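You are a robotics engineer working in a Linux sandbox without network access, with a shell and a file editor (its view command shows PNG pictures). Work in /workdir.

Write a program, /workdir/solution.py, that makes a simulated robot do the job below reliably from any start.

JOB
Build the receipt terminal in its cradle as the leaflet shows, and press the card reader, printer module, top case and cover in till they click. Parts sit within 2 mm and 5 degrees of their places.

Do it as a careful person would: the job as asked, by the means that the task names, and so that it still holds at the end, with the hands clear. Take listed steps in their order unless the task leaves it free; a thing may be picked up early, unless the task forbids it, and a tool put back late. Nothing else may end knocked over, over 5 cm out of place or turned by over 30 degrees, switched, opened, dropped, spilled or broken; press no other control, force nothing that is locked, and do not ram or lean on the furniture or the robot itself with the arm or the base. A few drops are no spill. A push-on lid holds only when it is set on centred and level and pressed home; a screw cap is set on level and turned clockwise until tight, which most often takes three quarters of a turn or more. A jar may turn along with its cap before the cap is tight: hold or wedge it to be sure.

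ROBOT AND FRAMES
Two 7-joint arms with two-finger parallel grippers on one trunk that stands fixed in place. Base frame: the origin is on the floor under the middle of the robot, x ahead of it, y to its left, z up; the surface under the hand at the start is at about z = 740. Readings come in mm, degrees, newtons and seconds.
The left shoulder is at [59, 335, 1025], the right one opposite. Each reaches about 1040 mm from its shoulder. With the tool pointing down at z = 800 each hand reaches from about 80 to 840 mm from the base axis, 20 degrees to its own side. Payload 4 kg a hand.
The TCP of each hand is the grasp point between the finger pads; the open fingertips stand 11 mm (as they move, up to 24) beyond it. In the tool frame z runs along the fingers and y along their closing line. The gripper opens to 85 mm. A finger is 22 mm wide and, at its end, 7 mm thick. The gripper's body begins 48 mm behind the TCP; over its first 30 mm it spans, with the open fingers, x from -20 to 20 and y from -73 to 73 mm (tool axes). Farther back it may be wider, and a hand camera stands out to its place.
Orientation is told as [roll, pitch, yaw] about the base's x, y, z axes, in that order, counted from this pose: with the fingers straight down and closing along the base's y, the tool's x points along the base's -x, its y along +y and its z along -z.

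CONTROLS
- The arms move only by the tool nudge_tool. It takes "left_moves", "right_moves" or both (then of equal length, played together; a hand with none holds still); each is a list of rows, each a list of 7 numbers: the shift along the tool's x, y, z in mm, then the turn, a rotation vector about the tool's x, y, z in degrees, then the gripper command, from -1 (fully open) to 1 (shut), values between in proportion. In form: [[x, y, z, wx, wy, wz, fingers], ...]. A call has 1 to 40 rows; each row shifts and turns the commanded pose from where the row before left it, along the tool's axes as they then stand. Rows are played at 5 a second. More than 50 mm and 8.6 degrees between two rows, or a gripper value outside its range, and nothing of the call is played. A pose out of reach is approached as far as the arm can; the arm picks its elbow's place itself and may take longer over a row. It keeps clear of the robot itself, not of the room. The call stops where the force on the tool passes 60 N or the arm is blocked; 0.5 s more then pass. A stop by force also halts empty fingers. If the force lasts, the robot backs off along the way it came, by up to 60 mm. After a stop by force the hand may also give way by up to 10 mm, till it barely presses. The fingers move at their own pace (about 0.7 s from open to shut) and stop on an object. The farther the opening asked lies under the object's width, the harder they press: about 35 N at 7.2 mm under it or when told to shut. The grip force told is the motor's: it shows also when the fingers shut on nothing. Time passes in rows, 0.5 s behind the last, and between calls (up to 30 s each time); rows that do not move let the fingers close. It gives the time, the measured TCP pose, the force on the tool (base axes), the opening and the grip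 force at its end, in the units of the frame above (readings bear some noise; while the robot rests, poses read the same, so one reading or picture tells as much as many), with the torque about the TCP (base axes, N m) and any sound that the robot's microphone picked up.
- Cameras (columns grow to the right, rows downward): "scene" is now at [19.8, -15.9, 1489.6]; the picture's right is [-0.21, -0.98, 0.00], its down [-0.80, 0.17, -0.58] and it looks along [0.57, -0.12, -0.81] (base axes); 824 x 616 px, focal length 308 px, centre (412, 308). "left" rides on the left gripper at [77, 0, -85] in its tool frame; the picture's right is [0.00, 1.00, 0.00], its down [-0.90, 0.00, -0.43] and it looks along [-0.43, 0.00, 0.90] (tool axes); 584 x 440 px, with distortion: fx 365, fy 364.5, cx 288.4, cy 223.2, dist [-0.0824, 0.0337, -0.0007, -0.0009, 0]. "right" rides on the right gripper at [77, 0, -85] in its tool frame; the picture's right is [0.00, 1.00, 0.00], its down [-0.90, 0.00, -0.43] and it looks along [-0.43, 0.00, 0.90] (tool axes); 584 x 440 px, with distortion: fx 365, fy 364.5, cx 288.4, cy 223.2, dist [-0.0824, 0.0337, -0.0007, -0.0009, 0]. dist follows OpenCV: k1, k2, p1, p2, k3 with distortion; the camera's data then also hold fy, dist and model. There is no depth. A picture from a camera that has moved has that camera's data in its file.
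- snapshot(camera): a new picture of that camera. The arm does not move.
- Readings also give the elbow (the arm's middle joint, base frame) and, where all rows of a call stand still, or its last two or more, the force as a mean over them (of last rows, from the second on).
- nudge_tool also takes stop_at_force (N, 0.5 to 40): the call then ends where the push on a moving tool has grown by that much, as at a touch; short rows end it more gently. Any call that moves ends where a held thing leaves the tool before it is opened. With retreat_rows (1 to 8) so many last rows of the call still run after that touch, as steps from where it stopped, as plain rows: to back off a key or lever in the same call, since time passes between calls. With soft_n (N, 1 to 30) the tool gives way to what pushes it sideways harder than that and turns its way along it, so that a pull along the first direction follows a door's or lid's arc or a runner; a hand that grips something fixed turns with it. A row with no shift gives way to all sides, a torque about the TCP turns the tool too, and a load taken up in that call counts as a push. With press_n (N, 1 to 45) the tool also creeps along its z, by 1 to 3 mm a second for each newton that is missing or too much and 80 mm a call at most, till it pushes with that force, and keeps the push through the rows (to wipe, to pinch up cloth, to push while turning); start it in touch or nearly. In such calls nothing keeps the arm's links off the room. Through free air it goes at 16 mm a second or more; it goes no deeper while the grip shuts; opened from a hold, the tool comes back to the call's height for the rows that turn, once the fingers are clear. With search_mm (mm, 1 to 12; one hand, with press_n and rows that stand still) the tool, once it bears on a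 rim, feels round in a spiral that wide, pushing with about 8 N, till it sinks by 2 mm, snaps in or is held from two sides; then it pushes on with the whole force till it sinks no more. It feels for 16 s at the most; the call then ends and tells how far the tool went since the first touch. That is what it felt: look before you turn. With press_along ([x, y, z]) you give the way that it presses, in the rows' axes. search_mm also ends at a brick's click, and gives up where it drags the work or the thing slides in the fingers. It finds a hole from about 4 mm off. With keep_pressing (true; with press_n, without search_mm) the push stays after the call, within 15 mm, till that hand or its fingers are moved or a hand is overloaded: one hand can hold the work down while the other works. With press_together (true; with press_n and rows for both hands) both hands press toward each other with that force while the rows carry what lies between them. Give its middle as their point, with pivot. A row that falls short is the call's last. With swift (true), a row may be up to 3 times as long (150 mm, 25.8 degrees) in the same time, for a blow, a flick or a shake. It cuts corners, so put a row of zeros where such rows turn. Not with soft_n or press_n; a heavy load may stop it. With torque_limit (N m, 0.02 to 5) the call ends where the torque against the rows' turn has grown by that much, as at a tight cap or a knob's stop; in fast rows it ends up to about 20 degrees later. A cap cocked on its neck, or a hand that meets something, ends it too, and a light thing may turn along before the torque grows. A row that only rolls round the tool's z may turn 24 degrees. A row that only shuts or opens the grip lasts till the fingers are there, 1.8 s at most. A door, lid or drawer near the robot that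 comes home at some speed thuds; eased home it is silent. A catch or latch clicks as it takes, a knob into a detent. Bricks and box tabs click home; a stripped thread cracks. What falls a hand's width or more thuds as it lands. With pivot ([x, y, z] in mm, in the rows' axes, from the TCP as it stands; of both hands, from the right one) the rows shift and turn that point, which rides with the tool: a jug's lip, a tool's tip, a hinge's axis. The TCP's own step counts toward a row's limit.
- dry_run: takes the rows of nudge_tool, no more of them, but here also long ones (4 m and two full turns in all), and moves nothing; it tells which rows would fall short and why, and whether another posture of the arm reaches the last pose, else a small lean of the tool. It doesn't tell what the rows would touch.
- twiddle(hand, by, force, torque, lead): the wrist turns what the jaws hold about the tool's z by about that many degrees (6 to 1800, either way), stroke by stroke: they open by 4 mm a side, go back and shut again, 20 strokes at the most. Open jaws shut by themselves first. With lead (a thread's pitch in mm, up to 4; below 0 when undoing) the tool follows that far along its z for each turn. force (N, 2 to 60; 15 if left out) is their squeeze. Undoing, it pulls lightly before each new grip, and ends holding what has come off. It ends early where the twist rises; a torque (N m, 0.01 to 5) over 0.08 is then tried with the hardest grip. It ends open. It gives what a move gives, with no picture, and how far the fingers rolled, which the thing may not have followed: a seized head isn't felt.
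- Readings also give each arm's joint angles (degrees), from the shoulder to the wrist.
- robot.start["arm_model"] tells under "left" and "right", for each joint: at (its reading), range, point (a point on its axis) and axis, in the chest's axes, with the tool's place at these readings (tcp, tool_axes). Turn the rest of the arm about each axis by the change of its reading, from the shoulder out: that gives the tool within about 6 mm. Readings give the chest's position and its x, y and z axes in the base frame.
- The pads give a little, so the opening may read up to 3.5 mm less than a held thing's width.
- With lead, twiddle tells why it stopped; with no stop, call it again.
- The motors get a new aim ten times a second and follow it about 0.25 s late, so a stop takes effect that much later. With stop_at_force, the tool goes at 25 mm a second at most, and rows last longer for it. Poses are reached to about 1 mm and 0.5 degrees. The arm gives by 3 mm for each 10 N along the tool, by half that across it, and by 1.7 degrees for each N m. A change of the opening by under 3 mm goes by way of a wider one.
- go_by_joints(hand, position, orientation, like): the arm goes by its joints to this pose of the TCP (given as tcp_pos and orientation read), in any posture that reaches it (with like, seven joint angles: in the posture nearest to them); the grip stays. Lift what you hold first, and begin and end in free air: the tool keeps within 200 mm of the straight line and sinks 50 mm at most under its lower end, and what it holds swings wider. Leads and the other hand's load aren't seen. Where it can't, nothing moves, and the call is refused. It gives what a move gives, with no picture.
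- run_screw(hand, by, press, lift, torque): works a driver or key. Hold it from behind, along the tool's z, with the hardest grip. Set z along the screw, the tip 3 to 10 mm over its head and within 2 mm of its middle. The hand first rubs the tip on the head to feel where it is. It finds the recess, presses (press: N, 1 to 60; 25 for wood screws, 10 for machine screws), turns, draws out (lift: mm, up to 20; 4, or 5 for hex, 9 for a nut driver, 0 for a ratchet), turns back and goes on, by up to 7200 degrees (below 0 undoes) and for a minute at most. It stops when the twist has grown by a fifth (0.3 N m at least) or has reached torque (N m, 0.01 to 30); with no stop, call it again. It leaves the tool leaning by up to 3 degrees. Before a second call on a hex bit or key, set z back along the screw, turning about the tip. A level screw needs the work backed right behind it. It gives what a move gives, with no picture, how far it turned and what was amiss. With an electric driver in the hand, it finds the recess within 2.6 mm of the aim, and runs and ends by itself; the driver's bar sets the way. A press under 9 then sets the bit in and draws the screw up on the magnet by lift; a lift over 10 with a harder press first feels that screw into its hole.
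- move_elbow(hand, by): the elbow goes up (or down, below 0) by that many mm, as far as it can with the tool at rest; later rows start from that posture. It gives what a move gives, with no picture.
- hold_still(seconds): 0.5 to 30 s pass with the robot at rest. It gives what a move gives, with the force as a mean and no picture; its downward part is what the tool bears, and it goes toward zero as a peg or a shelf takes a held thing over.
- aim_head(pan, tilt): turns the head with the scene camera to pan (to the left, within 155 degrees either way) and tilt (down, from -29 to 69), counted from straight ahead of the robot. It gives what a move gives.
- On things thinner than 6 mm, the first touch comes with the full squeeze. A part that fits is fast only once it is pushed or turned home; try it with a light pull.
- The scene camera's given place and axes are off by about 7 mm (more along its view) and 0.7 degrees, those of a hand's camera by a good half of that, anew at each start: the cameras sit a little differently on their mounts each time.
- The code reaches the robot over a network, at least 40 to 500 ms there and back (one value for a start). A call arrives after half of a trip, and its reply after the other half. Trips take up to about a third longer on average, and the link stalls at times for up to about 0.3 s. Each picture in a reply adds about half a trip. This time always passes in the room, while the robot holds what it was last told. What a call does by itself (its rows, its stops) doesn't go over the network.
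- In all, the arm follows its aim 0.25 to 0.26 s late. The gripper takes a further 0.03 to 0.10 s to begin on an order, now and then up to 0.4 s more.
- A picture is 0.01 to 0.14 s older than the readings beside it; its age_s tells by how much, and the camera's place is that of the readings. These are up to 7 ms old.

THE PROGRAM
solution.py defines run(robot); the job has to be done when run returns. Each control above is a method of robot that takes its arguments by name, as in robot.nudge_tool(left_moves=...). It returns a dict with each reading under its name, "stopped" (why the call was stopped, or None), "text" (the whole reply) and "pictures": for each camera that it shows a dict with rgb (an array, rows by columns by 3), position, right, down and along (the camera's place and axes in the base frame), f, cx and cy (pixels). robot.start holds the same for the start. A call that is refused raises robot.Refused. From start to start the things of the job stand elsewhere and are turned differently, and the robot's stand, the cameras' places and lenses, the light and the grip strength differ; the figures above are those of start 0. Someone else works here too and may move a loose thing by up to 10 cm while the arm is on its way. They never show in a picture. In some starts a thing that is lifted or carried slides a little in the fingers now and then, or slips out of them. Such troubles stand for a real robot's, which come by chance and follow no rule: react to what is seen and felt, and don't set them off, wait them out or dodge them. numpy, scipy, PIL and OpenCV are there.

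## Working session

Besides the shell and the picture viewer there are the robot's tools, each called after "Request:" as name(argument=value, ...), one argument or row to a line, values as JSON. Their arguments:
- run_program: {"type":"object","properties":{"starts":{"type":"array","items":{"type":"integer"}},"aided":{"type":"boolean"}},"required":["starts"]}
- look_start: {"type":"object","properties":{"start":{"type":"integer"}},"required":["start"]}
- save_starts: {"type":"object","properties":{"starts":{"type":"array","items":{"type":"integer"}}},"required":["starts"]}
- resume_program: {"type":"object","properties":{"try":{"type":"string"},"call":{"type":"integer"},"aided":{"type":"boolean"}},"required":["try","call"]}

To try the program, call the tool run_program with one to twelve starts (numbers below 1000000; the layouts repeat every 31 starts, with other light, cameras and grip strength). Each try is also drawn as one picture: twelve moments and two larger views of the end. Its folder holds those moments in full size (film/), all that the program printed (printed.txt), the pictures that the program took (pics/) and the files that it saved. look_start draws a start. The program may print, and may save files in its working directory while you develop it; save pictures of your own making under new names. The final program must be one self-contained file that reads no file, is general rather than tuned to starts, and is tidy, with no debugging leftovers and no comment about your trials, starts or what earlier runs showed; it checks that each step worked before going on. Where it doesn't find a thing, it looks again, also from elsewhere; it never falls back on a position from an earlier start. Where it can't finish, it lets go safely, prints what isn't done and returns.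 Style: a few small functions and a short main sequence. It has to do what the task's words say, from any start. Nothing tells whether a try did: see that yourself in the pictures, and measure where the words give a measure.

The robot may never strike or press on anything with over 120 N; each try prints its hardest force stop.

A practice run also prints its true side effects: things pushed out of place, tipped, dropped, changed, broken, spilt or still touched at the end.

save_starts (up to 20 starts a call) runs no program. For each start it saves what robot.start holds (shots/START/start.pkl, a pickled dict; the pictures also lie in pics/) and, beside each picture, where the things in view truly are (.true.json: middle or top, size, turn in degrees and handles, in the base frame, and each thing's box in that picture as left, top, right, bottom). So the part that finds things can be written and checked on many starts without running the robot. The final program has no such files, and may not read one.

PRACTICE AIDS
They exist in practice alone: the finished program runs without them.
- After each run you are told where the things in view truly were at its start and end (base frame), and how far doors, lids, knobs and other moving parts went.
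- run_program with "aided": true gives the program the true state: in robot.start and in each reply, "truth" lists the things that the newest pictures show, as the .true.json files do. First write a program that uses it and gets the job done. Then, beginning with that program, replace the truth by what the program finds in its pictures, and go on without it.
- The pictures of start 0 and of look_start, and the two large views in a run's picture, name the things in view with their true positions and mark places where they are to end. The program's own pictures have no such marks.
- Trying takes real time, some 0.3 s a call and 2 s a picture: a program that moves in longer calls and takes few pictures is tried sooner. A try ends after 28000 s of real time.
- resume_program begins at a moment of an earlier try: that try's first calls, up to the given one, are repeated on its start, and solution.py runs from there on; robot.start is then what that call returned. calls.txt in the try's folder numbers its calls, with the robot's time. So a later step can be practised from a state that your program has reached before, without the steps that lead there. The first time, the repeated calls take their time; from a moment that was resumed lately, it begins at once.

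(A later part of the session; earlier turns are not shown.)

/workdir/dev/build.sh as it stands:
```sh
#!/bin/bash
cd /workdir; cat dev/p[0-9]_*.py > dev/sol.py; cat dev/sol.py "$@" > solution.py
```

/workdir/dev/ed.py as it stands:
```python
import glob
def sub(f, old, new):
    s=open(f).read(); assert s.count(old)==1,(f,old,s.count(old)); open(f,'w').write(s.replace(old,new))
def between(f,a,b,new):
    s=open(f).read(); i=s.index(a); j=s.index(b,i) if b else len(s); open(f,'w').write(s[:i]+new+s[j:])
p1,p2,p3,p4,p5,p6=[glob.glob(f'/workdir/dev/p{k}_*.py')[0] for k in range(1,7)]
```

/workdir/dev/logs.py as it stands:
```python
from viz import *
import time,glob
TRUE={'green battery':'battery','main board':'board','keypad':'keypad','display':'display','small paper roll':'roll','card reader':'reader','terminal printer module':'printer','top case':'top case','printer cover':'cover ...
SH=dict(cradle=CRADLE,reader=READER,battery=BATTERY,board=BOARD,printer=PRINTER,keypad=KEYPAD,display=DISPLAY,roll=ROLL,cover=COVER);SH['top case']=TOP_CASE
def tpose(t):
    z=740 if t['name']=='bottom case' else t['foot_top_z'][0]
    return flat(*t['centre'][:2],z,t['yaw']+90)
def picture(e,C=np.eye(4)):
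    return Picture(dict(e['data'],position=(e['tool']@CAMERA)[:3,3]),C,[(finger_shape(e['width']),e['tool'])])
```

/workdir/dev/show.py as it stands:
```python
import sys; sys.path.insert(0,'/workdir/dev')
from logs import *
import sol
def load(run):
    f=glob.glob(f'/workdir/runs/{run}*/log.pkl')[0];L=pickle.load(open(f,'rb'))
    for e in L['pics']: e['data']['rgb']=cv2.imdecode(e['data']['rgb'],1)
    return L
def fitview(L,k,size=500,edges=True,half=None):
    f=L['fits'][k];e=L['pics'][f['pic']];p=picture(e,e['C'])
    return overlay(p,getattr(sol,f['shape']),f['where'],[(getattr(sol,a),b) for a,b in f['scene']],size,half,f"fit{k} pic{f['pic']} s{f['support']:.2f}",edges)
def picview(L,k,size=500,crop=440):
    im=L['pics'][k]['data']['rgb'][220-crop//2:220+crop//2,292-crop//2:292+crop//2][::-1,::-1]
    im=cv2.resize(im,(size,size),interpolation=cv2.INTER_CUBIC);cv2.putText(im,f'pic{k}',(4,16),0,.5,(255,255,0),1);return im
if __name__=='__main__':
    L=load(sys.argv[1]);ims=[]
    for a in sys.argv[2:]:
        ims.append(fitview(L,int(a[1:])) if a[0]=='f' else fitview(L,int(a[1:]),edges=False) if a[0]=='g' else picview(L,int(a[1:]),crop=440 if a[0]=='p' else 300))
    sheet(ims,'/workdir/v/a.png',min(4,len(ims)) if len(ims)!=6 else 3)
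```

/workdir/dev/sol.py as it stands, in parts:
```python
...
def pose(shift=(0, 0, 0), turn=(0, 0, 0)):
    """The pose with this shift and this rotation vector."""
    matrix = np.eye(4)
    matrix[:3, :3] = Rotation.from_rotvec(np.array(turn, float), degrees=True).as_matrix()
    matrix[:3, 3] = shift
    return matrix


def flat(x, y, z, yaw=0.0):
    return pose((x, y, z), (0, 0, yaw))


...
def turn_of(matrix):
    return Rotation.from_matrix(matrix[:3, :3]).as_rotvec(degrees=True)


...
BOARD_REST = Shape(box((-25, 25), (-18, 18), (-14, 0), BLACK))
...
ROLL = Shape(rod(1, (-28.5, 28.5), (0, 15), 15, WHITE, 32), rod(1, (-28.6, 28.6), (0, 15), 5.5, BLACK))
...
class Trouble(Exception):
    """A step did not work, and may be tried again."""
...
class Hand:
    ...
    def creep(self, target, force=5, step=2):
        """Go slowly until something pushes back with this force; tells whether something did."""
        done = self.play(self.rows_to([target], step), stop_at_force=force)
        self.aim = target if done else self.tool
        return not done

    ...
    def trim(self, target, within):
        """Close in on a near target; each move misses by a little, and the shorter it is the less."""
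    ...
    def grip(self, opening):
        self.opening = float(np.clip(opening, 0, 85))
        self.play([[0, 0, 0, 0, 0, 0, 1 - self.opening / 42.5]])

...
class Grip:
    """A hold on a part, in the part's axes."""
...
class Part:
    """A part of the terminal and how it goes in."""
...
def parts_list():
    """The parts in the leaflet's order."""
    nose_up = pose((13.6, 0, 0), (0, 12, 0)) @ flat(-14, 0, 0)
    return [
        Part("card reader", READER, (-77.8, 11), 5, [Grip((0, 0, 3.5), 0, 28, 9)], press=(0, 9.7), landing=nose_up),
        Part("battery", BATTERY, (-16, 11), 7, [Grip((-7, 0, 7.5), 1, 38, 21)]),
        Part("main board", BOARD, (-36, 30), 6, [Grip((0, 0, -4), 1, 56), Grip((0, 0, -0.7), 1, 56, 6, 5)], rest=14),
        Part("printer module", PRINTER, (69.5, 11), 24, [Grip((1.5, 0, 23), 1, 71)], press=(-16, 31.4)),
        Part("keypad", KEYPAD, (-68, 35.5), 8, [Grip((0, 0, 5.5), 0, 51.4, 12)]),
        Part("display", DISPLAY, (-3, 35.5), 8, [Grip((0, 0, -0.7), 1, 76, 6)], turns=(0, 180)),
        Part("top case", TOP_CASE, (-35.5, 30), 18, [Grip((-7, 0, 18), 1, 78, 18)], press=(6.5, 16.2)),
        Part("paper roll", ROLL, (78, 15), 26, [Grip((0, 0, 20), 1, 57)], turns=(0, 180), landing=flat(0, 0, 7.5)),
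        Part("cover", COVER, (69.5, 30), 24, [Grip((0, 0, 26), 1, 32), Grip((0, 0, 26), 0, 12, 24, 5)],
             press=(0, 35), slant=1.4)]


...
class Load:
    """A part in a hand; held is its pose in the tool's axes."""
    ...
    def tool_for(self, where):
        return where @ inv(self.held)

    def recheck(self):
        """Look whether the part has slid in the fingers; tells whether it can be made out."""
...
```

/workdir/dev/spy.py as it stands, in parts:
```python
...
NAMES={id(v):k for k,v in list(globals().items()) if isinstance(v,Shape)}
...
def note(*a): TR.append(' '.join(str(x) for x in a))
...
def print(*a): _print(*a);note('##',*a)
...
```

```bash
cd /workdir; bash dev/sum.sh 019
```

```text
== 019_start11

card l0 
  ## DROP card reader 5 #0p24 ASKEW(517.0,60.4,752.5,0.0,-0.5,0.8 m0.84) lv0.0
  ## in place card reader F(0.2)! I(-0.1,0.1,0.3 t0.9 s0.91 c0.2,-0.0)
batte l0 
  ## DROP battery 38 #1p34 ASKEW(593.6,51.1,764.6,-25.4,-9.4,3.8 m0.79) lv0.13
batte l23 STAGE [0. 1. 6.5] 0 [-7. -9. 0.] [18. -0. 0.] [345.09 0.21 740. 0. 0. 0. ]
batte l0  L(-0.1,-0.5,0.1) I(-0.5,-0.6,0.2 t0.6 s0.88 c-0.3,-0.2)
main l0 
  ## DROP main board 35 #2p52 ASKEW(564.8,78.6,778.7,17.0,-1.0,6.8 m0.79) lv0.07
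main l136 STAGE [0. 0. -0.7] 1 [17. 1. -0.] [0. 1. -0.] [345.09 0.21 740. 0. 0. 0. ]
main l5  I(-0.4,0.3,0.4 t0.7 s0.93 c-0.5,0.5) L(0.3,0.4,-0.8) I(-0.7,-0.4,0.2 t0.7 s0.76 c-0.7,0.5)
print l0 
  ## DROP printer module 44 #3p72 ASKEW(645.0,50.6,770.5,-5.6,1.0,-3.5 m0.74) lv0.12
print l10 STAGE [1.5 0. 23. ] 1 [-6. 1. 0.] [0. -0. 0.] [345.14 0.71 740. 0. 0. 0. ]
print l0  I(-0.2,-0.2,0.5 t0.9 s0.75 c-0.7,0.3) L(0.5,-1.0,6.6) L(0.5,-0.0,2.1) P! I(0.9,0.1,0.8 t1.3 s0.64 c-0.4,0.5)
keypa l0 
  ## DROP keypad 27 #4p93 ASKEW(499.6,62.4,776.6,-0.1,-0.4,12.8 m0.84) lv-0.0
keypa l27 STAGE [0. 0. 5.5] 0 [-0. -0. 0.] [0. -0. 0.] [365.09 0.19 740. 0. 0. 0. ]
keypa l0 
  ## Starting again: the keypad is not in the fingers. #5p104 ASKEW(288.2,53.5,740.4,-0.3,-0.6,2.6 m0.9) lv0.89
keypa l10  L(0.9,0.2,6.4) L(0.1,-0.2,0.1) I(-0.0,0.4,0.6 t0.6 s0.87 c-0.3,0.6)
displ l0 
  ## DROP display 40 #6p120 ASKEW(592.0,-5.0,762.2,-6.9,-48.8,156.5 m0.84) lv0.4
displ r32 STAGE [0. 19. -1.] 0 [22. -6. 0.] [12. -0. 0.] [365.09 0.19 740. 0. 0. 0. ]
displ l0  I(-0.1,0.4,0.5 t0.6 s0.87 c-0.2,0.5) L(0.2,0.7,0.2) I(-0.1,0.6,0.2 t0.2 s0.85 c-0.7,0.4)
top r0 
  ## DROP top case 20 #7p140 ASKEW(568.3,53.2,785.8,0.3,2.7,-7.1 m0.81) lv-0.0
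top l10 STAGE [-7 0 18] 1 [0. 3. -0.] [0. -0. 0.] [345.09 0.21 740. 0. 0. 0. ]
top l0  I(-0.2,0.4,0.8 t0.2 s0.86 c-0.6,0.5) L(0.8,0.2,1.0) P! I(-0.2,-0.1,0.3 t0.2 s0.87 c-0.2,0.6)
paper l0 
  ## DROP paper roll 0 #8p160 ASKEW(672.4,59.3,755.8,0.3,1.2,-0.1 m0.92) lv0.45
  ## in place paper roll I(-0.2,-1.3,1.1 t0.3 s0.94 c-0.1,0.9)
cover r12  I(-0.2,-1.5,1.1 t0.3 s0.92 c-0.4,0.3)
  ## DROP cover 15 #9p172 ASKEW(664.5,60.4,771.7,-0.1,0.4,-0.2 m0.87) lv0.0
  ## in place cover F(-0.4)! I(0.0,0.2,0.3 t0.2 s0.94 c-0.2,0.7)
  ## The terminal is built.
== 019_start18

card l0 
  ## DROP card reader 1 #0p24 ASKEW(517.4,-39.5,753.1,-0.3,-0.4,1.1 m0.84) lv0.0
  ## in place card reader F(-1.0) P! I(-0.3,0.0,0.6 t1.2 s0.91 c-0.0,0.5)
batte l0 
  ## DROP battery 27 #1p34 ASKEW(589.3,-38.2,777.2,146.2,30.9,10.6 m0.78) lv0.03
batte r141 STAGE [0. -1.5 11.5] 0 [41. 17. -0.] [54. -0. 0.] [385.05 -7.14 752.76 0. 75.36 163.47]
  ## Starting again: the battery has slipped out. #2p40 ASKEW(378.0,-6.2,740.8,0.6,-0.4,145.9 m0.85) lv0.86
batte l0  L(0.5,-0.3,0.2) I(-0.2,-0.4,0.3 t1.1 s0.94 c0.2,0.2)
main l0 
  ## DROP main board 26 #3p53 ASKEW(566.9,-48.8,777.1,-14.4,-0.6,-2.8 m0.8) lv0.09
main l42 STAGE [0. 0. -0.7] 1 [-14. -0. 0.] [0. -0. 0.] [345.05 -0.25 740. 0. 0. 0. ]
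main l5  I(-0.2,-0.6,0.2 t0.6 s0.95 c-0.0,0.2)
  ## Starting again: the main board has slipped out. #4p66 ASKEW(400.1,-8.2,741.0,-0.3,-1.2,0.6 m0.83) lv0.81
main l5  I(-0.2,-0.6,0.2 t0.5 s0.95 c0.1,0.2) SLID(-0.0,-0.0,-2.5,0.3,0.2,0.0 s0.75) L(0.7,-0.4,-0.0) I(0.3,-0.7,0.5 t0.7 s0.78 c0.2,0.4)
print l6 
  ## Starting again: the printer module is not in the fingers. #5p83 ASKEW(646.5,93.3,740.5,-0.4,-0.8,-58.0 m0.75) lv0.74
print l16  I(0.3,-0.5,-0.1 t0.6 s0.8 c0.1,0.4)
  ## DROP printer module 18 #6p93 ASKEW(659.4,-48.2,763.8,-18.2,-11.1,-13.2 m0.75) lv0.25
print l54 STAGE [1.5 0. 23. ] 1 [-16. 3. 0.] [0. 12. -0.] [365.1 0.28 740. 0. 0. 0. ]
  close printer module [355.22 2.49 740. 0. 0. 0.19] 0.56 #7p100 ASKEW(362.8,0.3,745.0,0.1,-26.3,0.1 m0.8) lv0.59
print l27 STAGE [-0. -0.5 13. ] 0 [0. -26. 0.] [-0. -0. 0.] [365.1 0.28 740. 0. 0. 0. ]
print r10  I(0.4,-0.5,0.5 t0.6 s0.78 c0.2,0.3) L(0.1,-0.8,0.8) P! I(1.1,-0.2,1.1 t1.6 s0.69 c0.1,0.3)
keypa r0 
  ## DROP keypad 38 #8p120 ASKEW(530.1,-90.8,766.6,44.0,2.6,7.7 m0.86) lv0.29
keypa r33 STAGE [0. -18. 0.] 0 [22. 3. -0.] [-22. -0. 0.] [365.05 -0.22 740. 0. 0. 0. ] SLID(0.0,-1.4,-1.8,-2.1,0.3,0.4 s0.8)
keypa l0  L(-0.2,0.1,0.5) I(0.1,0.2,-0.0 t0.5 s0.88 c-0.2,0.3)
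displ r0 
  ## DROP display 20 #9p138 ASKEW(581.4,-45.0,784.3,1.0,8.9,12.1 m0.82) lv0.0
displ r10 STAGE [0. 0. -0.7] 1 [0. 9. -0.] [0. -0. 0.] [365.05 -0.22 740. 0. 0. 0. ]
displ l0  I(0.1,0.1,0.1 t0.2 s0.9 c-0.3,0.4) L(0.4,0.8,0.5) I(0.4,0.4,0.6 t0.4 s0.88 c-0.2,0.5)
top r0 
  ## DROP top case 30 #10p158 ASKEW(564.0,11.7,765.8,-36.0,0.2,-1.1 m0.75) lv0.0
top l15 STAGE [-7 0 18] 1 [-36. 1. 0.] [0. -0. 0.] [345.05 -0.25 740. 0. 0. 0. ]
top l0  I(0.1,0.4,0.1 t0.6 s0.89 c-0.2,0.5) L(-0.5,0.2,1.9) P! I(-0.1,-0.2,0.5 t0.4 s0.91 c-0.3,0.7)
paper l8 
  ## DROP paper roll 2 #11p178 ASKEW(676.4,-41.2,755.9,19.5,-0.1,-178.5 m0.91) lv0.55
paper l216 STAGE [0 0 20] 1 [-0. -16. 0.] [0. 16. -0.] [385.05 -0.18 740. 0. 0. 0. ]
  ## Starting again: the fingers met something at the paper roll. #12p183 ASKEW(676.2,-41.3,756.3,19.1,0.1,-178.6 m0.92) lv0.53
paper l233 STAGE [0 0 20] 1 [0. -16. 0.] [0. 16. -0.] [385.05 -0.18 740. 0. 0. 0. ]
  ## Starting again: the fingers met something at the paper roll.
  close paper roll [673.08 -44.53 740. -0. -0. -178.55] 0.5 #13p188 ASKEW(658.7,-41.6,767.1,-111.0,-0.5,-141.4 m0.91) lv0.54
paper l295 STAGE [0 0 20] 1 [0. -20. 0.] [0. 20. -0.] [385.05 -0.18 740. 0. 0. 0. ]
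  ## Starting again: the fingers met something at the paper roll. #14p193 ASKEW(688.1,-41.4,771.1,128.8,0.3,-125.3 m0.91) lv0.49
paper r370 STAGE [-0. 0. 12.5] 1 [-0. -0. 0.] [0. 0. -0.] [385.05 -0.18 740. 0. 0. 0. ]
  ## Starting again: the fingers met something at the paper roll. #15p198 ASKEW(658.8,-41.5,766.4,-107.0,-0.4,-144.4 m0.91) lv0.51
paper r363 STAGE [7.5 0. 12.5] 1 [-0. -0. 0.] [0. -0. 0.] [385.05 -0.18 740. 0. 0. 0. ]
  ## Starting again: the fingers met something at the paper roll.
  close paper roll [676.25 -43.97 740. 0. 0. 177.13] 0.47 #16p203 ASKEW(677.3,-41.1,756.3,0.1,-15.3,0.4 m0.92) lv0.51
paper r353 STAGE [-7.5 0. 12.5] 1 [0. 0. -0.] [0. 0. -0.] [385.05 -0.18 740. 0. 0. 0. ]
  ## Starting again: the fingers met something at the paper roll. #17p208 ASKEW(659.4,-41.6,765.0,-100.3,-0.4,-149.2 m0.9) lv0.51
paper l370 STAGE [7.5 0. 9. ] 1 [-0. -15. 0.] [0. 15. -0.] [385.05 -0.18 740. 0. 0. 0. ]
  ## Starting again: the fingers met something at the paper roll. #18p213 ASKEW(676.3,-41.3,756.2,-0.0,-12.3,0.4 m0.92) lv0.51
paper l360 STAGE [-7.5 0. 9. ] 1 [0. -15. 0.] [0. -15. 0.] [385.05 -0.18 740. 0. 0. 0. ]
  ## Starting again: the fingers met something at the paper roll. #19p218 ASKEW(677.6,-41.4,756.5,26.8,0.0,-177.6 m0.91) lv0.49
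paper r376 STAGE [7.5 0. 12.5] 1 [-0. -0. 0.] [0. 0. -0.] [385.05 -0.18 740. 0. 0. 0. ]
  ## Starting again: the fingers met something at the paper roll.
  close paper roll [676.83 -44.28 740. 0. 0. -2.81] 0.48 #20p223 ASKEW(672.4,-41.3,755.8,-0.0,5.0,0.4 m0.92) lv0.51
paper r368 STAGE [-7.5 0. 12.5] 1 [0. 0. -0.] [0. 0. -0.] [385.05 -0.18 740. 0. 0. 0. ]
  ## Starting again: the fingers met something at the paper roll.
  close paper roll [677.43 -43.99 740. 0. 0. -1.07] 0.51 #21p228 ASKEW(670.8,-41.2,756.0,-17.6,-0.1,-178.8 m0.91) lv0.52
paper l366 STAGE [7.5 0. 9. ] 1 [0. -15. 0.] [0. 15. -0.] [385.05 -0.18 740. 0. 0. 0. ]
  ## Starting again: the fingers met something at the paper roll.
  ## Stopped: the paper roll did not go in. Not done: paper roll, cover.
== 019_start6

card l1 
  ## DROP card reader 15 #0p24 ASKEW(612.3,60.3,770.2,143.5,-80.4,-33.9 m0.73) lv-0.0
card l240 STAGE [-0. 8. 8.5] 0 [22. -14. 0.] [-45. -0. 0.] [504.72 4.49 760. 90. 0. 0. ] SLID(-0.8,0.1,-2.8,4.0,0.4,-1.6 s0.94) #1p31 ASKEW(505.6,4.8,760.8,90.6,-1.1,-0.9 m0.77) lv0.15
card r62 STAGE [-0. -6. 7.5] 0 [45. -1. 0.] [-39. -23. 0.] [504.71 -0.34 740. 0. 0. 30. ] SLID(-0.2,-0.6,-1.2,-4.2,0.3,0.1 s0.99)
card l1  L(0.2,-1.2,0.9) F(0.1)! I(-0.2,0.0,0.6 t0.8 s0.92 c0.5,-0.2)
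batte l0 
  ## DROP battery 44 #2p49 ASKEW(709.0,-5.6,759.1,89.8,-0.6,-2.6 m0.73) lv0.0
batte r51 STAGE [0. -6. 9.] 0 [38. -0. 0.] [45. 26. -0.] [484.67 -0.42 740. -0. -0. -150. ]
batte l0  SLID(0.6,-0.4,-1.1,-1.2,-0.2,-0.3 s0.97) L(0.5,0.1,0.1) I(-0.3,-0.6,0.6 t1.1 s0.86 c0.3,-0.2)
main l0 
  ## DROP main board 28 #3p67 ASKEW(663.5,45.8,777.5,-15.7,-1.3,-7.8 m0.76) lv0.16
main l92 STAGE [0. 0. -0.7] 1 [-16. 1. 0.] [0. 1. -0.] [444.67 -0.52 740. 0. 0. 0. ]
  ## Starting again: the main board has slipped out. #4p73 ASKEW(443.5,0.4,740.2,-0.1,0.1,-0.4 m0.85) lv0.85
main l5  I(-0.2,-0.5,0.2 t0.8 s0.88 c0.1,-0.4) L(-0.3,0.1,-0.4) I(-0.4,0.2,0.1 t0.7 s0.75 c-0.5,0.1)
print l12 
  ## DROP printer module 12 #5p88 ASKEW(759.2,69.9,764.0,19.5,-5.7,-7.8 m0.76) lv0.27
print r71 STAGE [-0. 15.5 13.5] 0 [29. -8. 0.] [10. -0. 0.] [464.72 0.03 740. 0. 0. 0. ] SLID(-0.4,1.5,-1.1,1.2,0.2,-0.5 s0.53)
print l12  I(-0.4,0.2,0.0 t0.8 s0.74 c-0.6,-0.2) L(-0.2,-0.4,1.2) P! I(0.5,0.0,0.5 t0.5 s0.69 c-0.6,-0.2)
keypa r3 
  ## DROP keypad 18 #6p108 ASKEW(637.8,53.8,781.0,-0.8,7.3,-9.7 m0.83) lv0.0
keypa l20 STAGE [0.5 0. -0.5] 1 [-1. 0. 0.] [0. -7. 0.] [464.67 -0.47 740. 0. 0. 0. ]
keypa l0  L(0.3,0.1,0.7) I(-0.2,0.1,-0.2 t0.7 s0.88 c-0.4,-0.2)
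displ r13 STAGE [0. 0. -0.7] 1 [0. -0. 0.] [0. -0. 0.] [464.67 -0.47 740. 0. 0. 0. ]
displ l3 
  ## DROP display 17 #7p131 ASKEW(688.2,61.8,782.0,0.0,-11.9,0.6 m0.8) lv-0.0
displ l25 STAGE [0. 0. -0.7] 1 [0. -12. 0.] [0. -0. 0.] [464.67 -0.47 740. 0. 0. 0. ]
  ## Starting again: the display is not in the fingers.
  ## Starting again: the left hand did not get to its place (stopped in row 1 (left hand): the held thing left the tool; the commanded pose is now the measured one). #8p137 ASKEW(470.8,1.7,740.0,0.0,0.4,0.1 m0.83) lv0.83
displ l3  I(-0.1,0.1,-0.0 t0.8 s0.87 c-0.5,0.1) L(0.4,-0.0,0.6) I(0.2,-0.3,0.3 t0.3 s0.88 c-0.1,-0.3)
  close top case [791.14 -283.66 740. -0. -0. -137.78] 0.62
top r25 STAGE [-7 0 18] 1 [8. -9. 0.] [0. 12. -0.] [444.72 -20.52 740. 0. 0. 0. ]
  ## Starting again: the top case has slipped out. #9p152 ASKEW(578.0,-124.2,740.1,-0.1,-0.1,-51.9 m0.68) lv0.67
  close top case [577.69 -124.01 740. 0. 0. -51.95] 0.63
top l2  I(0.1,-0.3,0.6 t0.3 s0.91 c-0.2,-0.4)
  ## DROP top case 4 #10p162 ASKEW(654.9,60.0,775.9,-0.1,1.5,0.8 m0.81) lv0.03
top l10 STAGE [-7 0 18] 1 [-0. 2. 0.] [0. -0. 0.] [444.72 -20.52 740. 0. 0. 0. ]
top l0  I(0.1,-0.2,0.3 t0.4 s0.88 c-0.7,-0.6) L(0.1,0.1,0.8) P! I(-0.1,-0.2,0.5 t0.2 s0.89 c-0.5,-0.2)
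paper l13 
  ## DROP paper roll 17 #11p182 ASKEW(787.1,55.6,774.5,-24.6,-49.3,22.5 m0.92) lv0.2
paper l70 STAGE [0. -11. 9.] 0 [-37. -7. 0.] [-7. -0. 0.] [484.67 -0.42 740. 0. 0. 0. ]
paper l13  SLID(-0.1,-0.0,-0.8,-0.1,-0.0,-0.0 s0.95) L(-0.3,0.5,0.8) I(-0.2,0.2,0.9 t0.4 s0.91 c-0.6,-0.3)
cover r41 STAGE [0 0 26] 1 [-7. -23. 0.] [0. 24. -0.] [464.67 -0.47 740. 0. 0. 0. ]
  ## Starting again: the cover has slipped out. #12p200 ASKEW(465.6,-1.5,740.2,-0.3,0.6,-0.0 m0.88) lv0.88
cover l12  I(-0.2,0.4,0.4 t0.3 s0.93 c-0.4,-0.4)
  ## DROP cover 11 #13p208 ASKEW(764.8,68.1,776.3,-9.8,0.4,1.1 m0.91) lv0.0
cover l31 STAGE [0 0 26] 1 [-9. -12. 0.] [0. -12. 0.] [464.67 -0.47 740. 0. 0. 0. ]
cover l12  I(-0.2,0.2,0.9 t0.2 s0.91 c-0.3,-0.4) L(-0.0,0.4,1.8) P! I(0.0,-0.4,0.1 t0.3 s0.97 c-0.3,-0.1)
  ## The terminal is built.
== 019_start9

card l0 
  ## DROP card reader 18 #0p24 ASKEW(469.2,-93.7,745.9,0.3,-21.3,-2.7 m0.89) lv0.57
card l37 STAGE [-9. 0. 0.] 1 [-0. -23. 0.] [0. -1. 0.] [404.73 9.85 740. 0. 0. 0. ]
card l0  L(0.2,-0.1,-0.2) F(0.2)! I(-0.1,0.1,0.6 t0.5 s0.91 c-0.7,0.5)
batte l0 
  ## DROP battery 10
  close battery [575.27 -92.62 740. -0. -0. -178.44] 0.49 #1p42 ASKEW(578.5,-87.1,755.0,11.8,0.4,1.6 m0.81) lv0.43
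batte l41 STAGE [0. -1. 3.] 0 [-0. 0. 0.] [-12. -0. 0.] [384.68 9.82 740. 0. 0. 0. ]
batte l0  L(0.1,0.9,-0.0) I(-0.5,0.3,0.2 t0.7 s0.87 c-0.5,0.8)
main l0 
  ## DROP main board 26 #2p60 ASKEW(564.6,-85.1,778.4,16.0,-4.2,-8.4 m0.72) lv0.23
main r30 STAGE [0. 0. -0.7] 1 [16. -5. 0.] [0. -0. 0.] [364.68 9.78 740. 0. 0. 0. ]
main l5  I(-0.5,0.1,0.7 t0.9 s0.8 c-0.4,0.6) L(-0.2,-0.4,-0.6) I(-0.7,-0.5,0.4 t0.7 s0.75 c-0.6,0.6)
print r5 
  ## DROP printer module 26 #3p80 ASKEW(656.2,-98.2,763.3,-18.6,-4.5,-19.6 m0.72) lv0.19
print l41 STAGE [1.5 0. 23. ] 1 [-18. 3. 0.] [0. 4. -0.] [384.73 10.32 740. 0. 0. 0. ] SLID(1.1,-0.1,-2.8,0.1,-2.0,-0.2 s0.66)
print r0  I(-0.5,0.1,0.6 t0.3 s0.73 c-0.6,-0.2) L(0.2,-0.1,0.8) P! I(0.1,-0.4,0.4 t0.5 s0.58 c-0.6,0.6)
keypa r0 
  ## DROP keypad 41 #4p100 ASKEW(477.6,-76.3,760.7,-0.3,-43.0,-0.3 m0.83) lv0.5
keypa l19 STAGE [0. 0. 5.5] 0 [-0. -43. 0.] [0. -0. 0.] [384.68 9.82 740. 0. 0. 0. ]
keypa l0  L(0.0,-0.3,0.4) I(-0.1,0.1,0.3 t0.2 s0.9 c-0.6,0.5)
displ r0 
  ## DROP display 32 #5p118 ASKEW(605.9,-97.0,779.6,19.1,0.4,176.5 m0.82) lv0.0
displ r23 STAGE [0. 0. -0.7] 1 [-0. 12. 0.] [0. -0. 0.] [384.68 9.82 740. 0. 0. 0. ]
  ## Starting again: the display has slipped out. #6p124 ASKEW(604.4,-96.8,779.7,-3.5,5.2,-1.6 m0.79) lv-0.0
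displ r29 STAGE [14. 0. 0.] 1 [-4. 0. 0.] [0. -5. 0.] [384.68 9.82 740. 0. 0. 0. ]
displ l0  I(-0.1,0.1,0.3 t0.1 s0.88 c-0.6,0.5) L(0.8,-0.3,0.3) I(0.3,-0.3,0.8 t0.3 s0.87 c-0.2,0.1)
  close top case [648.13 -369.9 740. 0. 0. -78.62] 0.62 #7p140 ASKEW(648.2,-369.9,740.3,-0.1,-0.2,-78.6 m0.66) lv0.66
top r0 
  ## DROP top case 26 #8p146 ASKEW(570.1,-91.8,786.4,1.0,2.8,-3.1 m0.78) lv0.0
top l10 STAGE [-7 0 18] 1 [1. 3. -0.] [0. -0. 0.] [344.68 9.75 740. 0. 0. 0. ]
top l0  I(0.4,-0.1,0.4 t0.4 s0.88 c-0.2,0.0)
  ## Starting again: the top case has slipped out. #9p159 ASKEW(344.9,10.7,740.6,-0.2,-0.1,-0.4 m0.69) lv0.68
top l0  I(0.5,-0.2,0.2 t0.2 s0.89 c-0.2,0.2) L(0.0,0.2,0.9) P! I(0.1,-0.2,0.5 t0.1 s0.84 c-0.1,-0.1)
paper l12 
  ## DROP paper roll 2 #10p174 ASKEW(687.6,-90.8,773.2,-0.1,-98.3,0.2 m0.89) lv0.41
  ## in place paper roll I(-0.1,-1.0,1.2 t0.1 s0.96 c-0.1,0.1)
cover r0  I(-0.1,-1.1,0.9 t0.4 s0.97 c0.1,-0.3)
  ## DROP cover 10 #11p186 ASKEW(668.3,-80.6,775.5,-15.4,7.7,-2.2 m0.89) lv0.0
cover l19 STAGE [0 0 26] 1 [-16. -4. 0.] [0. -12. 0.] [364.68 9.78 740. 0. 0. 0. ]
cover r0  I(-0.1,-1.0,0.9 t0.4 s0.94 c-0.1,-0.5)
  ## Starting again: the cover has slipped out. #12p199 ASKEW(364.5,9.0,740.6,-0.1,0.5,0.2 m0.87) lv0.87
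cover r0  I(-0.1,-0.9,1.2 t0.2 s0.97 c-0.3,-0.1) L(1.2,0.1,1.0) P! I(0.2,0.2,0.6 t0.4 s0.92 c-0.1,-0.3)
  ## The terminal is built.
```

```bash
cd /workdir; for r in 012 013; do bash dev/sum.sh $r | grep -E "^==|^paper"; done; grep -n "inspect paper" runs/019*/trace.txt | cut -c1-170; python dev/show.py 019_start18 q178 q179 q180 q181
```

```text
== 012_start36
paper l45 STAGE(x=0, z=4, direction=0, width=57, lean=30, fits_case=False) [0. 30. -0.] [404.92 10.16 740. 0. 0. 0. ]
paper r0  L(-0.5,-0.6,0.3) I(0.1,-0.2,0.0 t0.2 s1.0 c0.9,0.7)
== 012_start37
paper l15  L(0.1,-0.4,0.6) I(1.2,-0.3,0.0 t0.0 s1.0 c-0.9,0.5)
== 012_start42
paper l0  L(0.4,1.0,0.4) I(0.0,1.0,0.0 t0.1 s1.0 c0.9,-0.5)
== 013_start31
== 013_start32
paper r6  L(-0.5,-0.7,1.1) I(0.2,-0.9,0.0 t0.1 s1.0 c-0.0,0.3)
== 013_start33
paper l8  L(0.8,0.4,1.3) I(-1.8,0.4,0.0 t0.2 s1.0 c-1.2,-0.4)
== 013_start35
paper l11  SLID(0.3,0.1,-1.9,0.3,0.0,0.2 s1.0) L(1.0,0.4,-1.4) I(1.5,0.7,0.0 t0.6 s1.0 c-0.5,-0.6)
== 013_start41
paper l15 STAGE(x=0, z=20, direction=0, width=57, lean=24, fits_case=True) [-0. -3. 0.] [474.46 -0.11 740. 0. 0. 0. ]
paper r3  L(-1.8,-0.7,0.0) I(-0.1,0.0,0.0 t0.1 s1.0 c-0.5,-0.0)
== 013_start44
paper l40 STAGE(x=0, z=4, direction=90, width=30, lean=30, fits_case=False) [-24. 0. 0.] [434.82 0.56 740. 0. 0. 0. ]
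paper r9  L(-0.4,0.6,1.0) I(0.8,0.2,0.0 t0.6 s1.0 c-0.1,-0.2)
== 013_start51
== 013_start55
paper r9  L(-0.6,-0.5,0.3) I(1.5,-0.4,0.0 t0.1 s1.0 c-1.1,0.5)
runs/019_start11/trace.txt:892:inspect paper roll [-0.22 -1.26  1.09  0.21 -0.18  0.31] 0.94 case [-0.14  0.92  0.    0.    0.   -0.24]
runs/019_start11/trace.txt:909:inspect paper roll [-0.18 -1.52  1.05 -0.35  0.03 -0.24] 0.92 case [-0.39  0.34  0.    0.    0.    0.34]
runs/019_start6/trace.txt:1036:inspect paper roll [-0.2   0.24  0.93  0.08  0.07  0.41] 0.91 case [-0.61 -0.34  0.    0.    0.   -0.16]
runs/019_start6/trace.txt:1085:inspect paper roll [-0.23  0.38  0.44  0.33  0.12  0.24] 0.93 case [-0.39 -0.43  0.    0.    0.    0.09]
runs/019_start6/trace.txt:1154:inspect paper roll [-0.17  0.24  0.93  0.12  0.07  0.18] 0.91 case [-0.35 -0.38  0.    0.    0.    0.11]
runs/019_start9/trace.txt:972:inspect paper roll [-0.15 -1.01  1.18  0.05  0.15  0.15] 0.96 case [-0.06  0.09  0.    0.    0.   -0.14]
runs/019_start9/trace.txt:988:inspect paper roll [-0.07 -1.12  0.88 -0.41  0.03 -0.21] 0.97 case [ 0.09 -0.34  0.    0.    0.    0.12]
runs/019_start9/trace.txt:1064:inspect paper roll [-0.11 -1.03  0.88 -0.34  0.07 -0.42] 0.94 case [-0.14 -0.45  0.    0.    0.    0.28]
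runs/019_start9/trace.txt:1103:inspect paper roll [-0.09 -0.92  1.24 -0.16 -0.16 -0.11] 0.97 case [-0.34 -0.09  0.    0.    0.    0.16]
```

View /workdir/v/a.png

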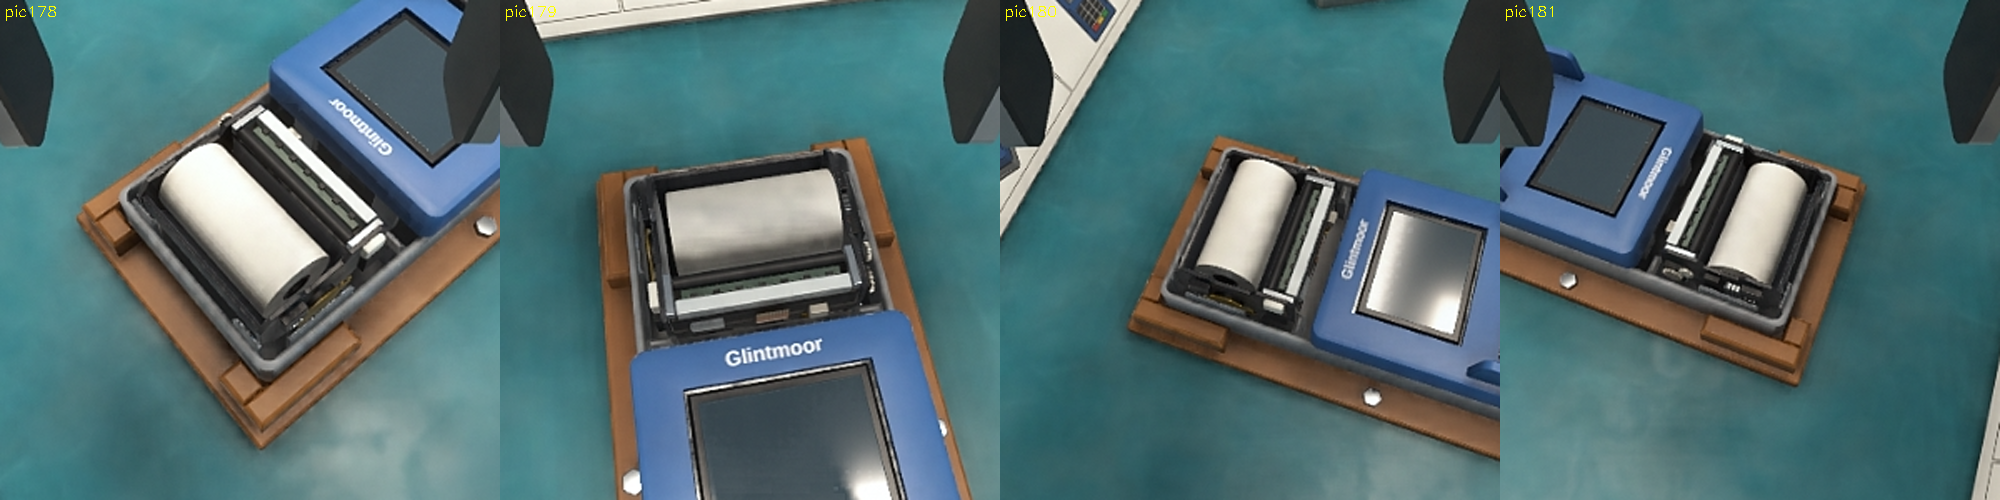

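```bash
cd /workdir; awk '/DROP paper/{f=1} f' runs/019_start18/trace.txt | grep -E "stop_a|plan" | cut -c1-170 | head -24
```

```text
## plan paper roll left 216 Grip [ 0  0 20] 1 [ -0. -16.   0.] [ 0. 16. -0.] [385.05  -0.18 740.     0.     0.     0.  ]
835 l 18 stop_a=6 666.9 -43.3 802.2 | 0.2 -16.0 0.3 F -0.3 0.9 1.1 w 67.7 FORCE 
## plan paper roll left 233 Grip [ 0  0 20] 1 [  0. -16.   0.] [ 0. 16. -0.] [385.05  -0.18 740.     0.     0.     0.  ]
859 l 18 stop_a=6 668.2 -43.3 802.1 | 0.2 -15.9 0.5 F 0.0 0.2 1.3 w 67.8 FORCE 
## plan paper roll left 295 Grip [ 0  0 20] 1 [  0. -20.   0.] [ 0. 20. -0.] [385.05  -0.18 740.     0.     0.     0.  ]
881 l 18 stop_a=6 666.6 -41.7 802.7 | -0.1 -19.8 0.7 F -0.1 1.5 0.8 w 67.4 FORCE 
## plan paper roll right 370 Grip [-0.   0.  12.5] 1 [-0. -0.  0.] [ 0.  0. -0.] [385.05  -0.18 740.     0.     0.     0.  ]
903 r 22 stop_a=6 671.9 -42.4 801.6 | 0.0 0.0 -180.0 F -0.6 0.2 2.7 w 61.1 FORCE 
## plan paper roll right 363 Grip [ 7.5  0.  12.5] 1 [-0. -0.  0.] [ 0. -0.  0.] [385.05  -0.18 740.     0.     0.     0.  ]
923 r 22 stop_a=6 667.8 -41.3 799.7 | -0.4 0.2 -179.3 F -0.7 -0.2 1.4 w 67.2 FORCE 
## plan paper roll right 353 Grip [-7.5  0.  12.5] 1 [ 0.  0. -0.] [ 0.  0. -0.] [385.05  -0.18 740.     0.     0.     0.  ]
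943 r 22 stop_a=6 665.3 -41.1 799.5 | 0.3 0.1 0.2 F -0.1 -1.4 2.5 w 67.3 FORCE 
## plan paper roll left 370 Grip [7.5 0.  9. ] 1 [ -0. -15.   0.] [ 0. 15. -0.] [385.05  -0.18 740.     0.     0.     0.  ]
965 l 23 stop_a=6 659.8 -41.3 801.9 | 0.1 -14.9 0.4 F -1.1 -0.1 2.2 w 67.7 FORCE 
## plan paper roll left 360 Grip [-7.5  0.   9. ] 1 [  0. -15.   0.] [  0. -15.   0.] [385.05  -0.18 740.     0.     0.     0.  ]
989 l 23 stop_a=6 660.1 -42.4 801.9 | 0.3 -15.3 0.1 F -0.2 0.7 3.1 w 67.7 FORCE 
## plan paper roll right 376 Grip [ 7.5  0.  12.5] 1 [-0. -0.  0.] [ 0.  0. -0.] [385.05  -0.18 740.     0.     0.     0.  ]
1011 r 22 stop_a=6 665.8 -41.2 799.8 | -0.1 0.1 -179.5 F -0.9 0.1 0.9 w 67.4 FORCE 
## plan paper roll right 368 Grip [-7.5  0.  12.5] 1 [ 0.  0. -0.] [ 0.  0. -0.] [385.05  -0.18 740.     0.     0.     0.  ]
1031 r 22 stop_a=6 667.4 -41.8 799.6 | 0.2 -0.2 0.1 F -0.8 -1.2 2.7 w 67.6 FORCE 
## plan paper roll left 366 Grip [7.5 0.  9. ] 1 [  0. -15.   0.] [ 0. 15. -0.] [385.05  -0.18 740.     0.     0.     0.  ]
1052 l 23 stop_a=6 661.1 -42.8 802.0 | 0.5 -15.2 0.3 F -0.7 0.4 1.4 w 67.8 FORCE 
```

```bash
cd /workdir; cat > dev/mkresume.py <<'E'
# usage: mkresume.py run askew_index  -> dev/resume.py, prints the call to resume from
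import sys; sys.path.insert(0,'/workdir/dev')
from show import *
L=load(sys.argv[1]);f=L['askew'][int(sys.argv[2])];sc=dict((a,b) for a,b in f['scene'])
C={e['side']:e['C'].round(6).tolist() for e in L['pics']}
sc[f['shape']]=f['where']
open('/workdir/dev/resume.py','w').write(f'''
def get_bearings(bench):
    sc={ {a:b.round(6).tolist() for a,b in sc.items()} };C={C}
    sc={{a:pose(np.array(b)[:3,3],turn_of(np.array(b))) for a,b in sc.items()}}
    bench.cradle,bench.case=sc['NEST'],sc['CASE'];bench.fixtures=[(BOARD_REST,sc['BOARD_REST'])];seated=True
    for h in bench.hands: h.correction=np.array(C[h.side]);h.opening=85
    for p in bench.parts:
        seated&=NAMES[id(p.shape)]!='{f['shape']}';p.where=sc[NAMES[id(p.shape)]];p.seated=seated
_install=install
def install(bench,part):
    if not part.seated: _install(bench,part)
''')
print('call',L['pics'][f['pics'][0]]['call'])
E
python dev/mkresume.py 019_start18 11
PYTHONPATH=dev python - <<'E'
from ed import *
sub(p5,'''Part("paper roll", ROLL, (78, 15), 26, [Grip((0, 0, 20), 1, 57)], turns=(0, 180), landing=flat(0, 0, 7.5)),''',
'''Part("paper roll", ROLL, (78, 15.4), 26, [Grip((0, 0, 20), 1, 57), Grip((0, 0, 27.3), 1, 57, 0, 60)],
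             turns=(0, 180), landing=flat(0, 0, 7.1)),''')
E
bash dev/build.sh dev/spy.py dev/resume.py; sed -n 825,832p runs/019_start18/calls.txt | cut -c1-200
```

```text
call 819
825 1916.3 s snapshot
826 1922.0 s nudge_tool
827 1923.3 s hold_still
828 1923.7 s snapshot
829 1951.9 s nudge_tool
830 1956.3 s nudge_tool
831 1958.1 s nudge_tool
832 1959.5 s hold_still
```

Request:
resume_program(
  try="019_start18",
  call=819,
  aided=true,
)

```text
start 18: the program ran to its end; ended at 3003 s after 472 calls; force stops 0; side effects: none; picture: runs/020_start18/film.png
truly, at the start (base frame, mm): green battery middle [529.0, 94.0, 749.0], turned 123.0 degrees; main board middle [565.0, 175.0, 757.0], turned -88.0 degrees; keypad middle [422.0, -166.0, 746.0], turned -39.0 degrees; display middle [558.0, -186.0, 745.0], turned -131.0 degrees; small paper roll middle [530.0, 308.0, 755.0], turned -147.0 degrees; card reader middle [368.0, -39.0, 745.0], turned 74.0 degrees; terminal printer module middle [718.0, 140.0, 756.0], turned -157.0 degrees; top case middle [511.0, -345.0, 756.0], turned -79.0 degrees; printer cover middle [683.0, -270.0, 757.0], turned 120.0 degrees; bottom case middle [595.0, -40.0, 765.0], turned -90.0 degrees; board rest middle [565.0, 175.0, 747.0], turned 0.0 degrees
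truly, at the end (base frame, mm): green battery middle [580.0, -41.0, 760.0], turned 90.0 degrees; main board middle [565.0, 173.0, 757.0], turned -88.0 degrees; keypad middle [422.0, -166.0, 746.0], turned -39.0 degrees; display middle [558.0, -186.0, 745.0], turned -131.0 degrees; small paper roll middle [675.0, -40.0, 766.0], turned -91.0 degrees; card reader middle [518.0, -41.0, 756.0], turned -91.0 degrees; terminal printer module middle [706.0, 137.0, 756.0], turned -149.0 degrees; top case middle [511.0, -345.0, 756.0], turned -79.0 degrees; printer cover middle [683.0, -270.0, 757.0], turned 120.0 degrees; module nest middle [555.0, -575.0, 750.0], turned -86.0 degrees; board rest middle [565.0, 175.0, 747.0], turned 0.0 degrees; bare printer module middle [678.0, -620.0, 756.0], turned 82.0 degrees; roll rest middle [700.0, 230.0, 744.0], turned 0.0 degrees
Starting again: the paper roll is not in the fingers.
Starting again: the paper roll does not sit in its place.
Starting again: the paper roll does not sit in its place.
Starting again: the paper roll has slipped out.
Starting again: the paper roll does not sit in its place.
Starting again: the paper roll does not sit in its place.
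Starting again: the paper roll does not sit in its place.
Starting again: the paper roll does not sit in its place.
Stopped: the paper roll did not go in. Not done: paper roll, cover.
```

```bash
cd /workdir; cat > dev/drop_roll.py <<'E'

# ======== development: let the roll fall into its trough off-centre
_carry=Load.carry;DROPPED=set()
def carry(load,goal,stop,spare=0):
    part,hand=load.part,load.hand
    if part.shape is ROLL and not DROPPED and goal[2,3]>745:
        DROPPED.add(part.name);_carry(load,goal,stop,spare);load.recheck()
        hand.trim(load.tool_for(flat(0,2.2,8)@goal),.3);hand.creep(load.tool_for(flat(0,2.2,0)@goal),3,1);hand.trim(load.tool_for(flat(0,2.6,0)@goal),.2)
        hand.grip(hand.width+7);hand.opening=hand.width
        note('## DROP',part.name);raise Trouble('dropped on purpose')
    return _carry(load,goal,stop,spare)
Load.carry=carry
E
bash dev/build.sh dev/spy.py dev/drop_roll.py
```

```text
(no output)
```

Request:
run_program(
  starts=[31,51,36,18],
  aided=true,
)

```text
start 31: the program ran to its end; ended at 843 s after 473 calls; force stops 0; side effects: none; picture: runs/021_start31/film.png
truly, at the start (base frame, mm): green battery middle [438.0, 71.0, 749.0], turned 37.0 degrees; main board middle [570.0, 7.0, 757.0], turned -119.0 degrees; keypad middle [566.0, -259.0, 746.0], turned 152.0 degrees; display middle [375.0, -122.0, 745.0], turned 62.0 degrees; small paper roll middle [643.0, 256.0, 755.0], turned -47.0 degrees; card reader middle [497.0, 155.0, 745.0], turned 96.0 degrees; terminal printer module middle [714.0, 22.0, 756.0], turned -99.0 degrees; top case middle [539.0, -406.0, 756.0], turned -30.0 degrees; printer cover middle [701.0, -300.0, 757.0], turned -114.0 degrees; bottom case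 middle [595.0, -140.0, 765.0], turned -90.0 degrees; board rest middle [570.0, 7.0, 747.0], turned -31.0 degrees; roll rest middle [700.0, 130.0, 744.0], turned 0.0 degrees
truly, at the end (base frame, mm): keypad middle [527.0, -139.0, 782.0], turned -90.0 degrees; display middle [592.0, -139.0, 781.0], turned 90.0 degrees; small paper roll middle [673.0, -139.0, 770.0], turned -90.0 degrees; terminal printer module middle [664.0, -139.0, 767.0], turned -90.0 degrees; top case middle [559.0, -139.0, 786.0], turned -90.0 degrees; printer cover middle [665.0, -139.0, 788.0], turned -90.0 degrees; module nest middle [555.0, -675.0, 750.0], turned -86.0 degrees; bottom case middle [595.0, -139.0, 765.0], turned -90.0 degrees; bare printer module middle [678.0, -720.0, 756.0], turned 82.0 degrees
Starting again: dropped on purpose.
The terminal is built.

start 51: the program ran to its end; ended at 1053 s after 510 calls; force stops 0; side effects: none; picture: runs/021_start51/film.png
truly, at the start (base frame, mm): green battery middle [597.0, 308.0, 749.0], turned -73.0 degrees; main board middle [581.0, 133.0, 757.0], turned -73.0 degrees; keypad middle [569.0, -129.0, 746.0], turned 173.0 degrees; display middle [709.0, -132.0, 745.0], turned -100.0 degrees; small paper roll middle [696.0, 356.0, 755.0], turned 36.0 degrees; card reader middle [531.0, -16.0, 745.0], turned 99.0 degrees; terminal printer module middle [708.0, 215.0, 756.0], turned 171.0 degrees; top case middle [631.0, -305.0, 756.0], turned -79.0 degrees; printer cover middle [806.0, -156.0, 757.0], turned -79.0 degrees; bottom case middle [695.0, 10.0, 765.0], turned -90.0 degrees
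truly, at the end (base frame, mm): keypad middle [627.0, 10.0, 782.0], turned -90.0 degrees; display middle [691.0, 11.0, 781.0], turned -90.0 degrees; small paper roll middle [772.0, 13.0, 771.0], turned 91.0 degrees; terminal printer module middle [764.0, 10.0, 768.0], turned -89.0 degrees; top case middle [659.0, 11.0, 786.0], turned -90.0 degrees; printer cover middle [764.0, 11.0, 788.0], turned -90.0 degrees; module nest middle [655.0, -525.0, 750.0], turned -86.0 degrees; board rest middle [581.0, 133.0, 747.0], turned 15.0 degrees
Starting again: dropped on purpose.
Starting again: the fingers met something at the paper roll.
Starting again: the fingers met something at the paper roll.
Starting again: the fingers met something at the paper roll.
Starting again: the paper roll is not in the fingers.
The terminal is built.

start 36: the program ran to its end; ended at 872 s after 470 calls; force stops 0; side effects: none; picture: runs/021_start36/film.png
truly, at the start (base frame, mm): green battery middle [369.0, -72.0, 749.0], turned 161.0 degrees; main board middle [537.0, 56.0, 757.0], turned -123.0 degrees; keypad middle [584.0, -214.0, 746.0], turned 85.0 degrees; display middle [417.0, -284.0, 745.0], turned -168.0 degrees; small paper roll middle [861.0, 177.0, 755.0], turned -141.0 degrees; card reader middle [698.0, 78.0, 745.0], turned 63.0 degrees; terminal printer module middle [707.0, -197.0, 756.0], turned 117.0 degrees; top case middle [549.0, -468.0, 756.0], turned -104.0 degrees; printer cover middle [699.0, -338.0, 757.0], turned 61.0 degrees; bottom case middle [595.0, -90.0, 765.0], turned -90.0 degrees; board rest middle [537.0, 56.0, 747.0], turned -35.0 degrees; module nest middle [555.0, -625.0, 750.0], turned -86.0 degrees; roll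 rest middle [700.0, 180.0, 744.0], turned 0.0 degrees; pink display cloth middle [844.0, -412.0, 760.0]
truly, at the end (base frame, mm): keypad middle [528.0, -89.0, 782.0], turned -90.0 degrees; display middle [593.0, -89.0, 781.0], turned 90.0 degrees; small paper roll middle [674.0, -90.0, 770.0], turned 90.0 degrees; terminal printer module middle [665.0, -90.0, 767.0], turned -90.0 degrees; top case middle [560.0, -90.0, 786.0], turned -90.0 degrees; printer cover middle [665.0, -90.0, 788.0], turned -90.0 degrees; module nest middle [555.0, -625.0, 750.0], turned -86.0 degrees; bare printer module middle [678.0, -670.0, 756.0], turned 82.0 degrees; bottom case middle [596.0, -90.0, 765.0], turned -90.0 degrees
Starting again: the display has slipped out.
Starting again: the paper roll has slipped out.
Starting again: the paper roll has slipped out.
The terminal is built.

start 18: the program ran to its end; ended at 958 s after 456 calls; force stops 0; side effects: none; picture: runs/021_start18/film.png
truly, at the start (base frame, mm): green battery middle [529.0, 94.0, 749.0], turned 123.0 degrees; main board middle [565.0, 175.0, 757.0], turned -88.0 degrees; keypad middle [422.0, -166.0, 746.0], turned -39.0 degrees; display middle [558.0, -186.0, 745.0], turned -131.0 degrees; small paper roll middle [530.0, 308.0, 755.0], turned -147.0 degrees; card reader middle [368.0, -39.0, 745.0], turned 74.0 degrees; terminal printer module middle [718.0, 140.0, 756.0], turned -157.0 degrees; top case middle [511.0, -345.0, 756.0], turned -79.0 degrees; printer cover middle [683.0, -270.0, 757.0], turned 120.0 degrees; bottom case middle [595.0, -40.0, 765.0], turned -90.0 degrees; board rest middle [565.0, 175.0, 747.0], turned 0.0 degrees
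truly, at the end (base frame, mm): keypad middle [528.0, -40.0, 782.0], turned -90.0 degrees; display middle [593.0, -39.0, 781.0], turned 90.0 degrees; small paper roll middle [674.0, -39.0, 770.0], turned -90.0 degrees; terminal printer module middle [665.0, -39.0, 767.0], turned -90.0 degrees; top case middle [560.0, -39.0, 786.0], turned -90.0 degrees; printer cover middle [665.0, -39.0, 788.0], turned -90.0 degrees; module nest middle [555.0, -575.0, 750.0], turned -86.0 degrees; board rest middle [565.0, 175.0, 747.0], turned 0.0 degrees; bare printer module middle [678.0, -620.0, 756.0], turned 82.0 degrees; roll rest middle [700.0, 230.0, 744.0], turned 0.0 degrees
Starting again: the printer module has slipped out.
Starting again: the paper roll has slipped out.
The terminal is built.
```

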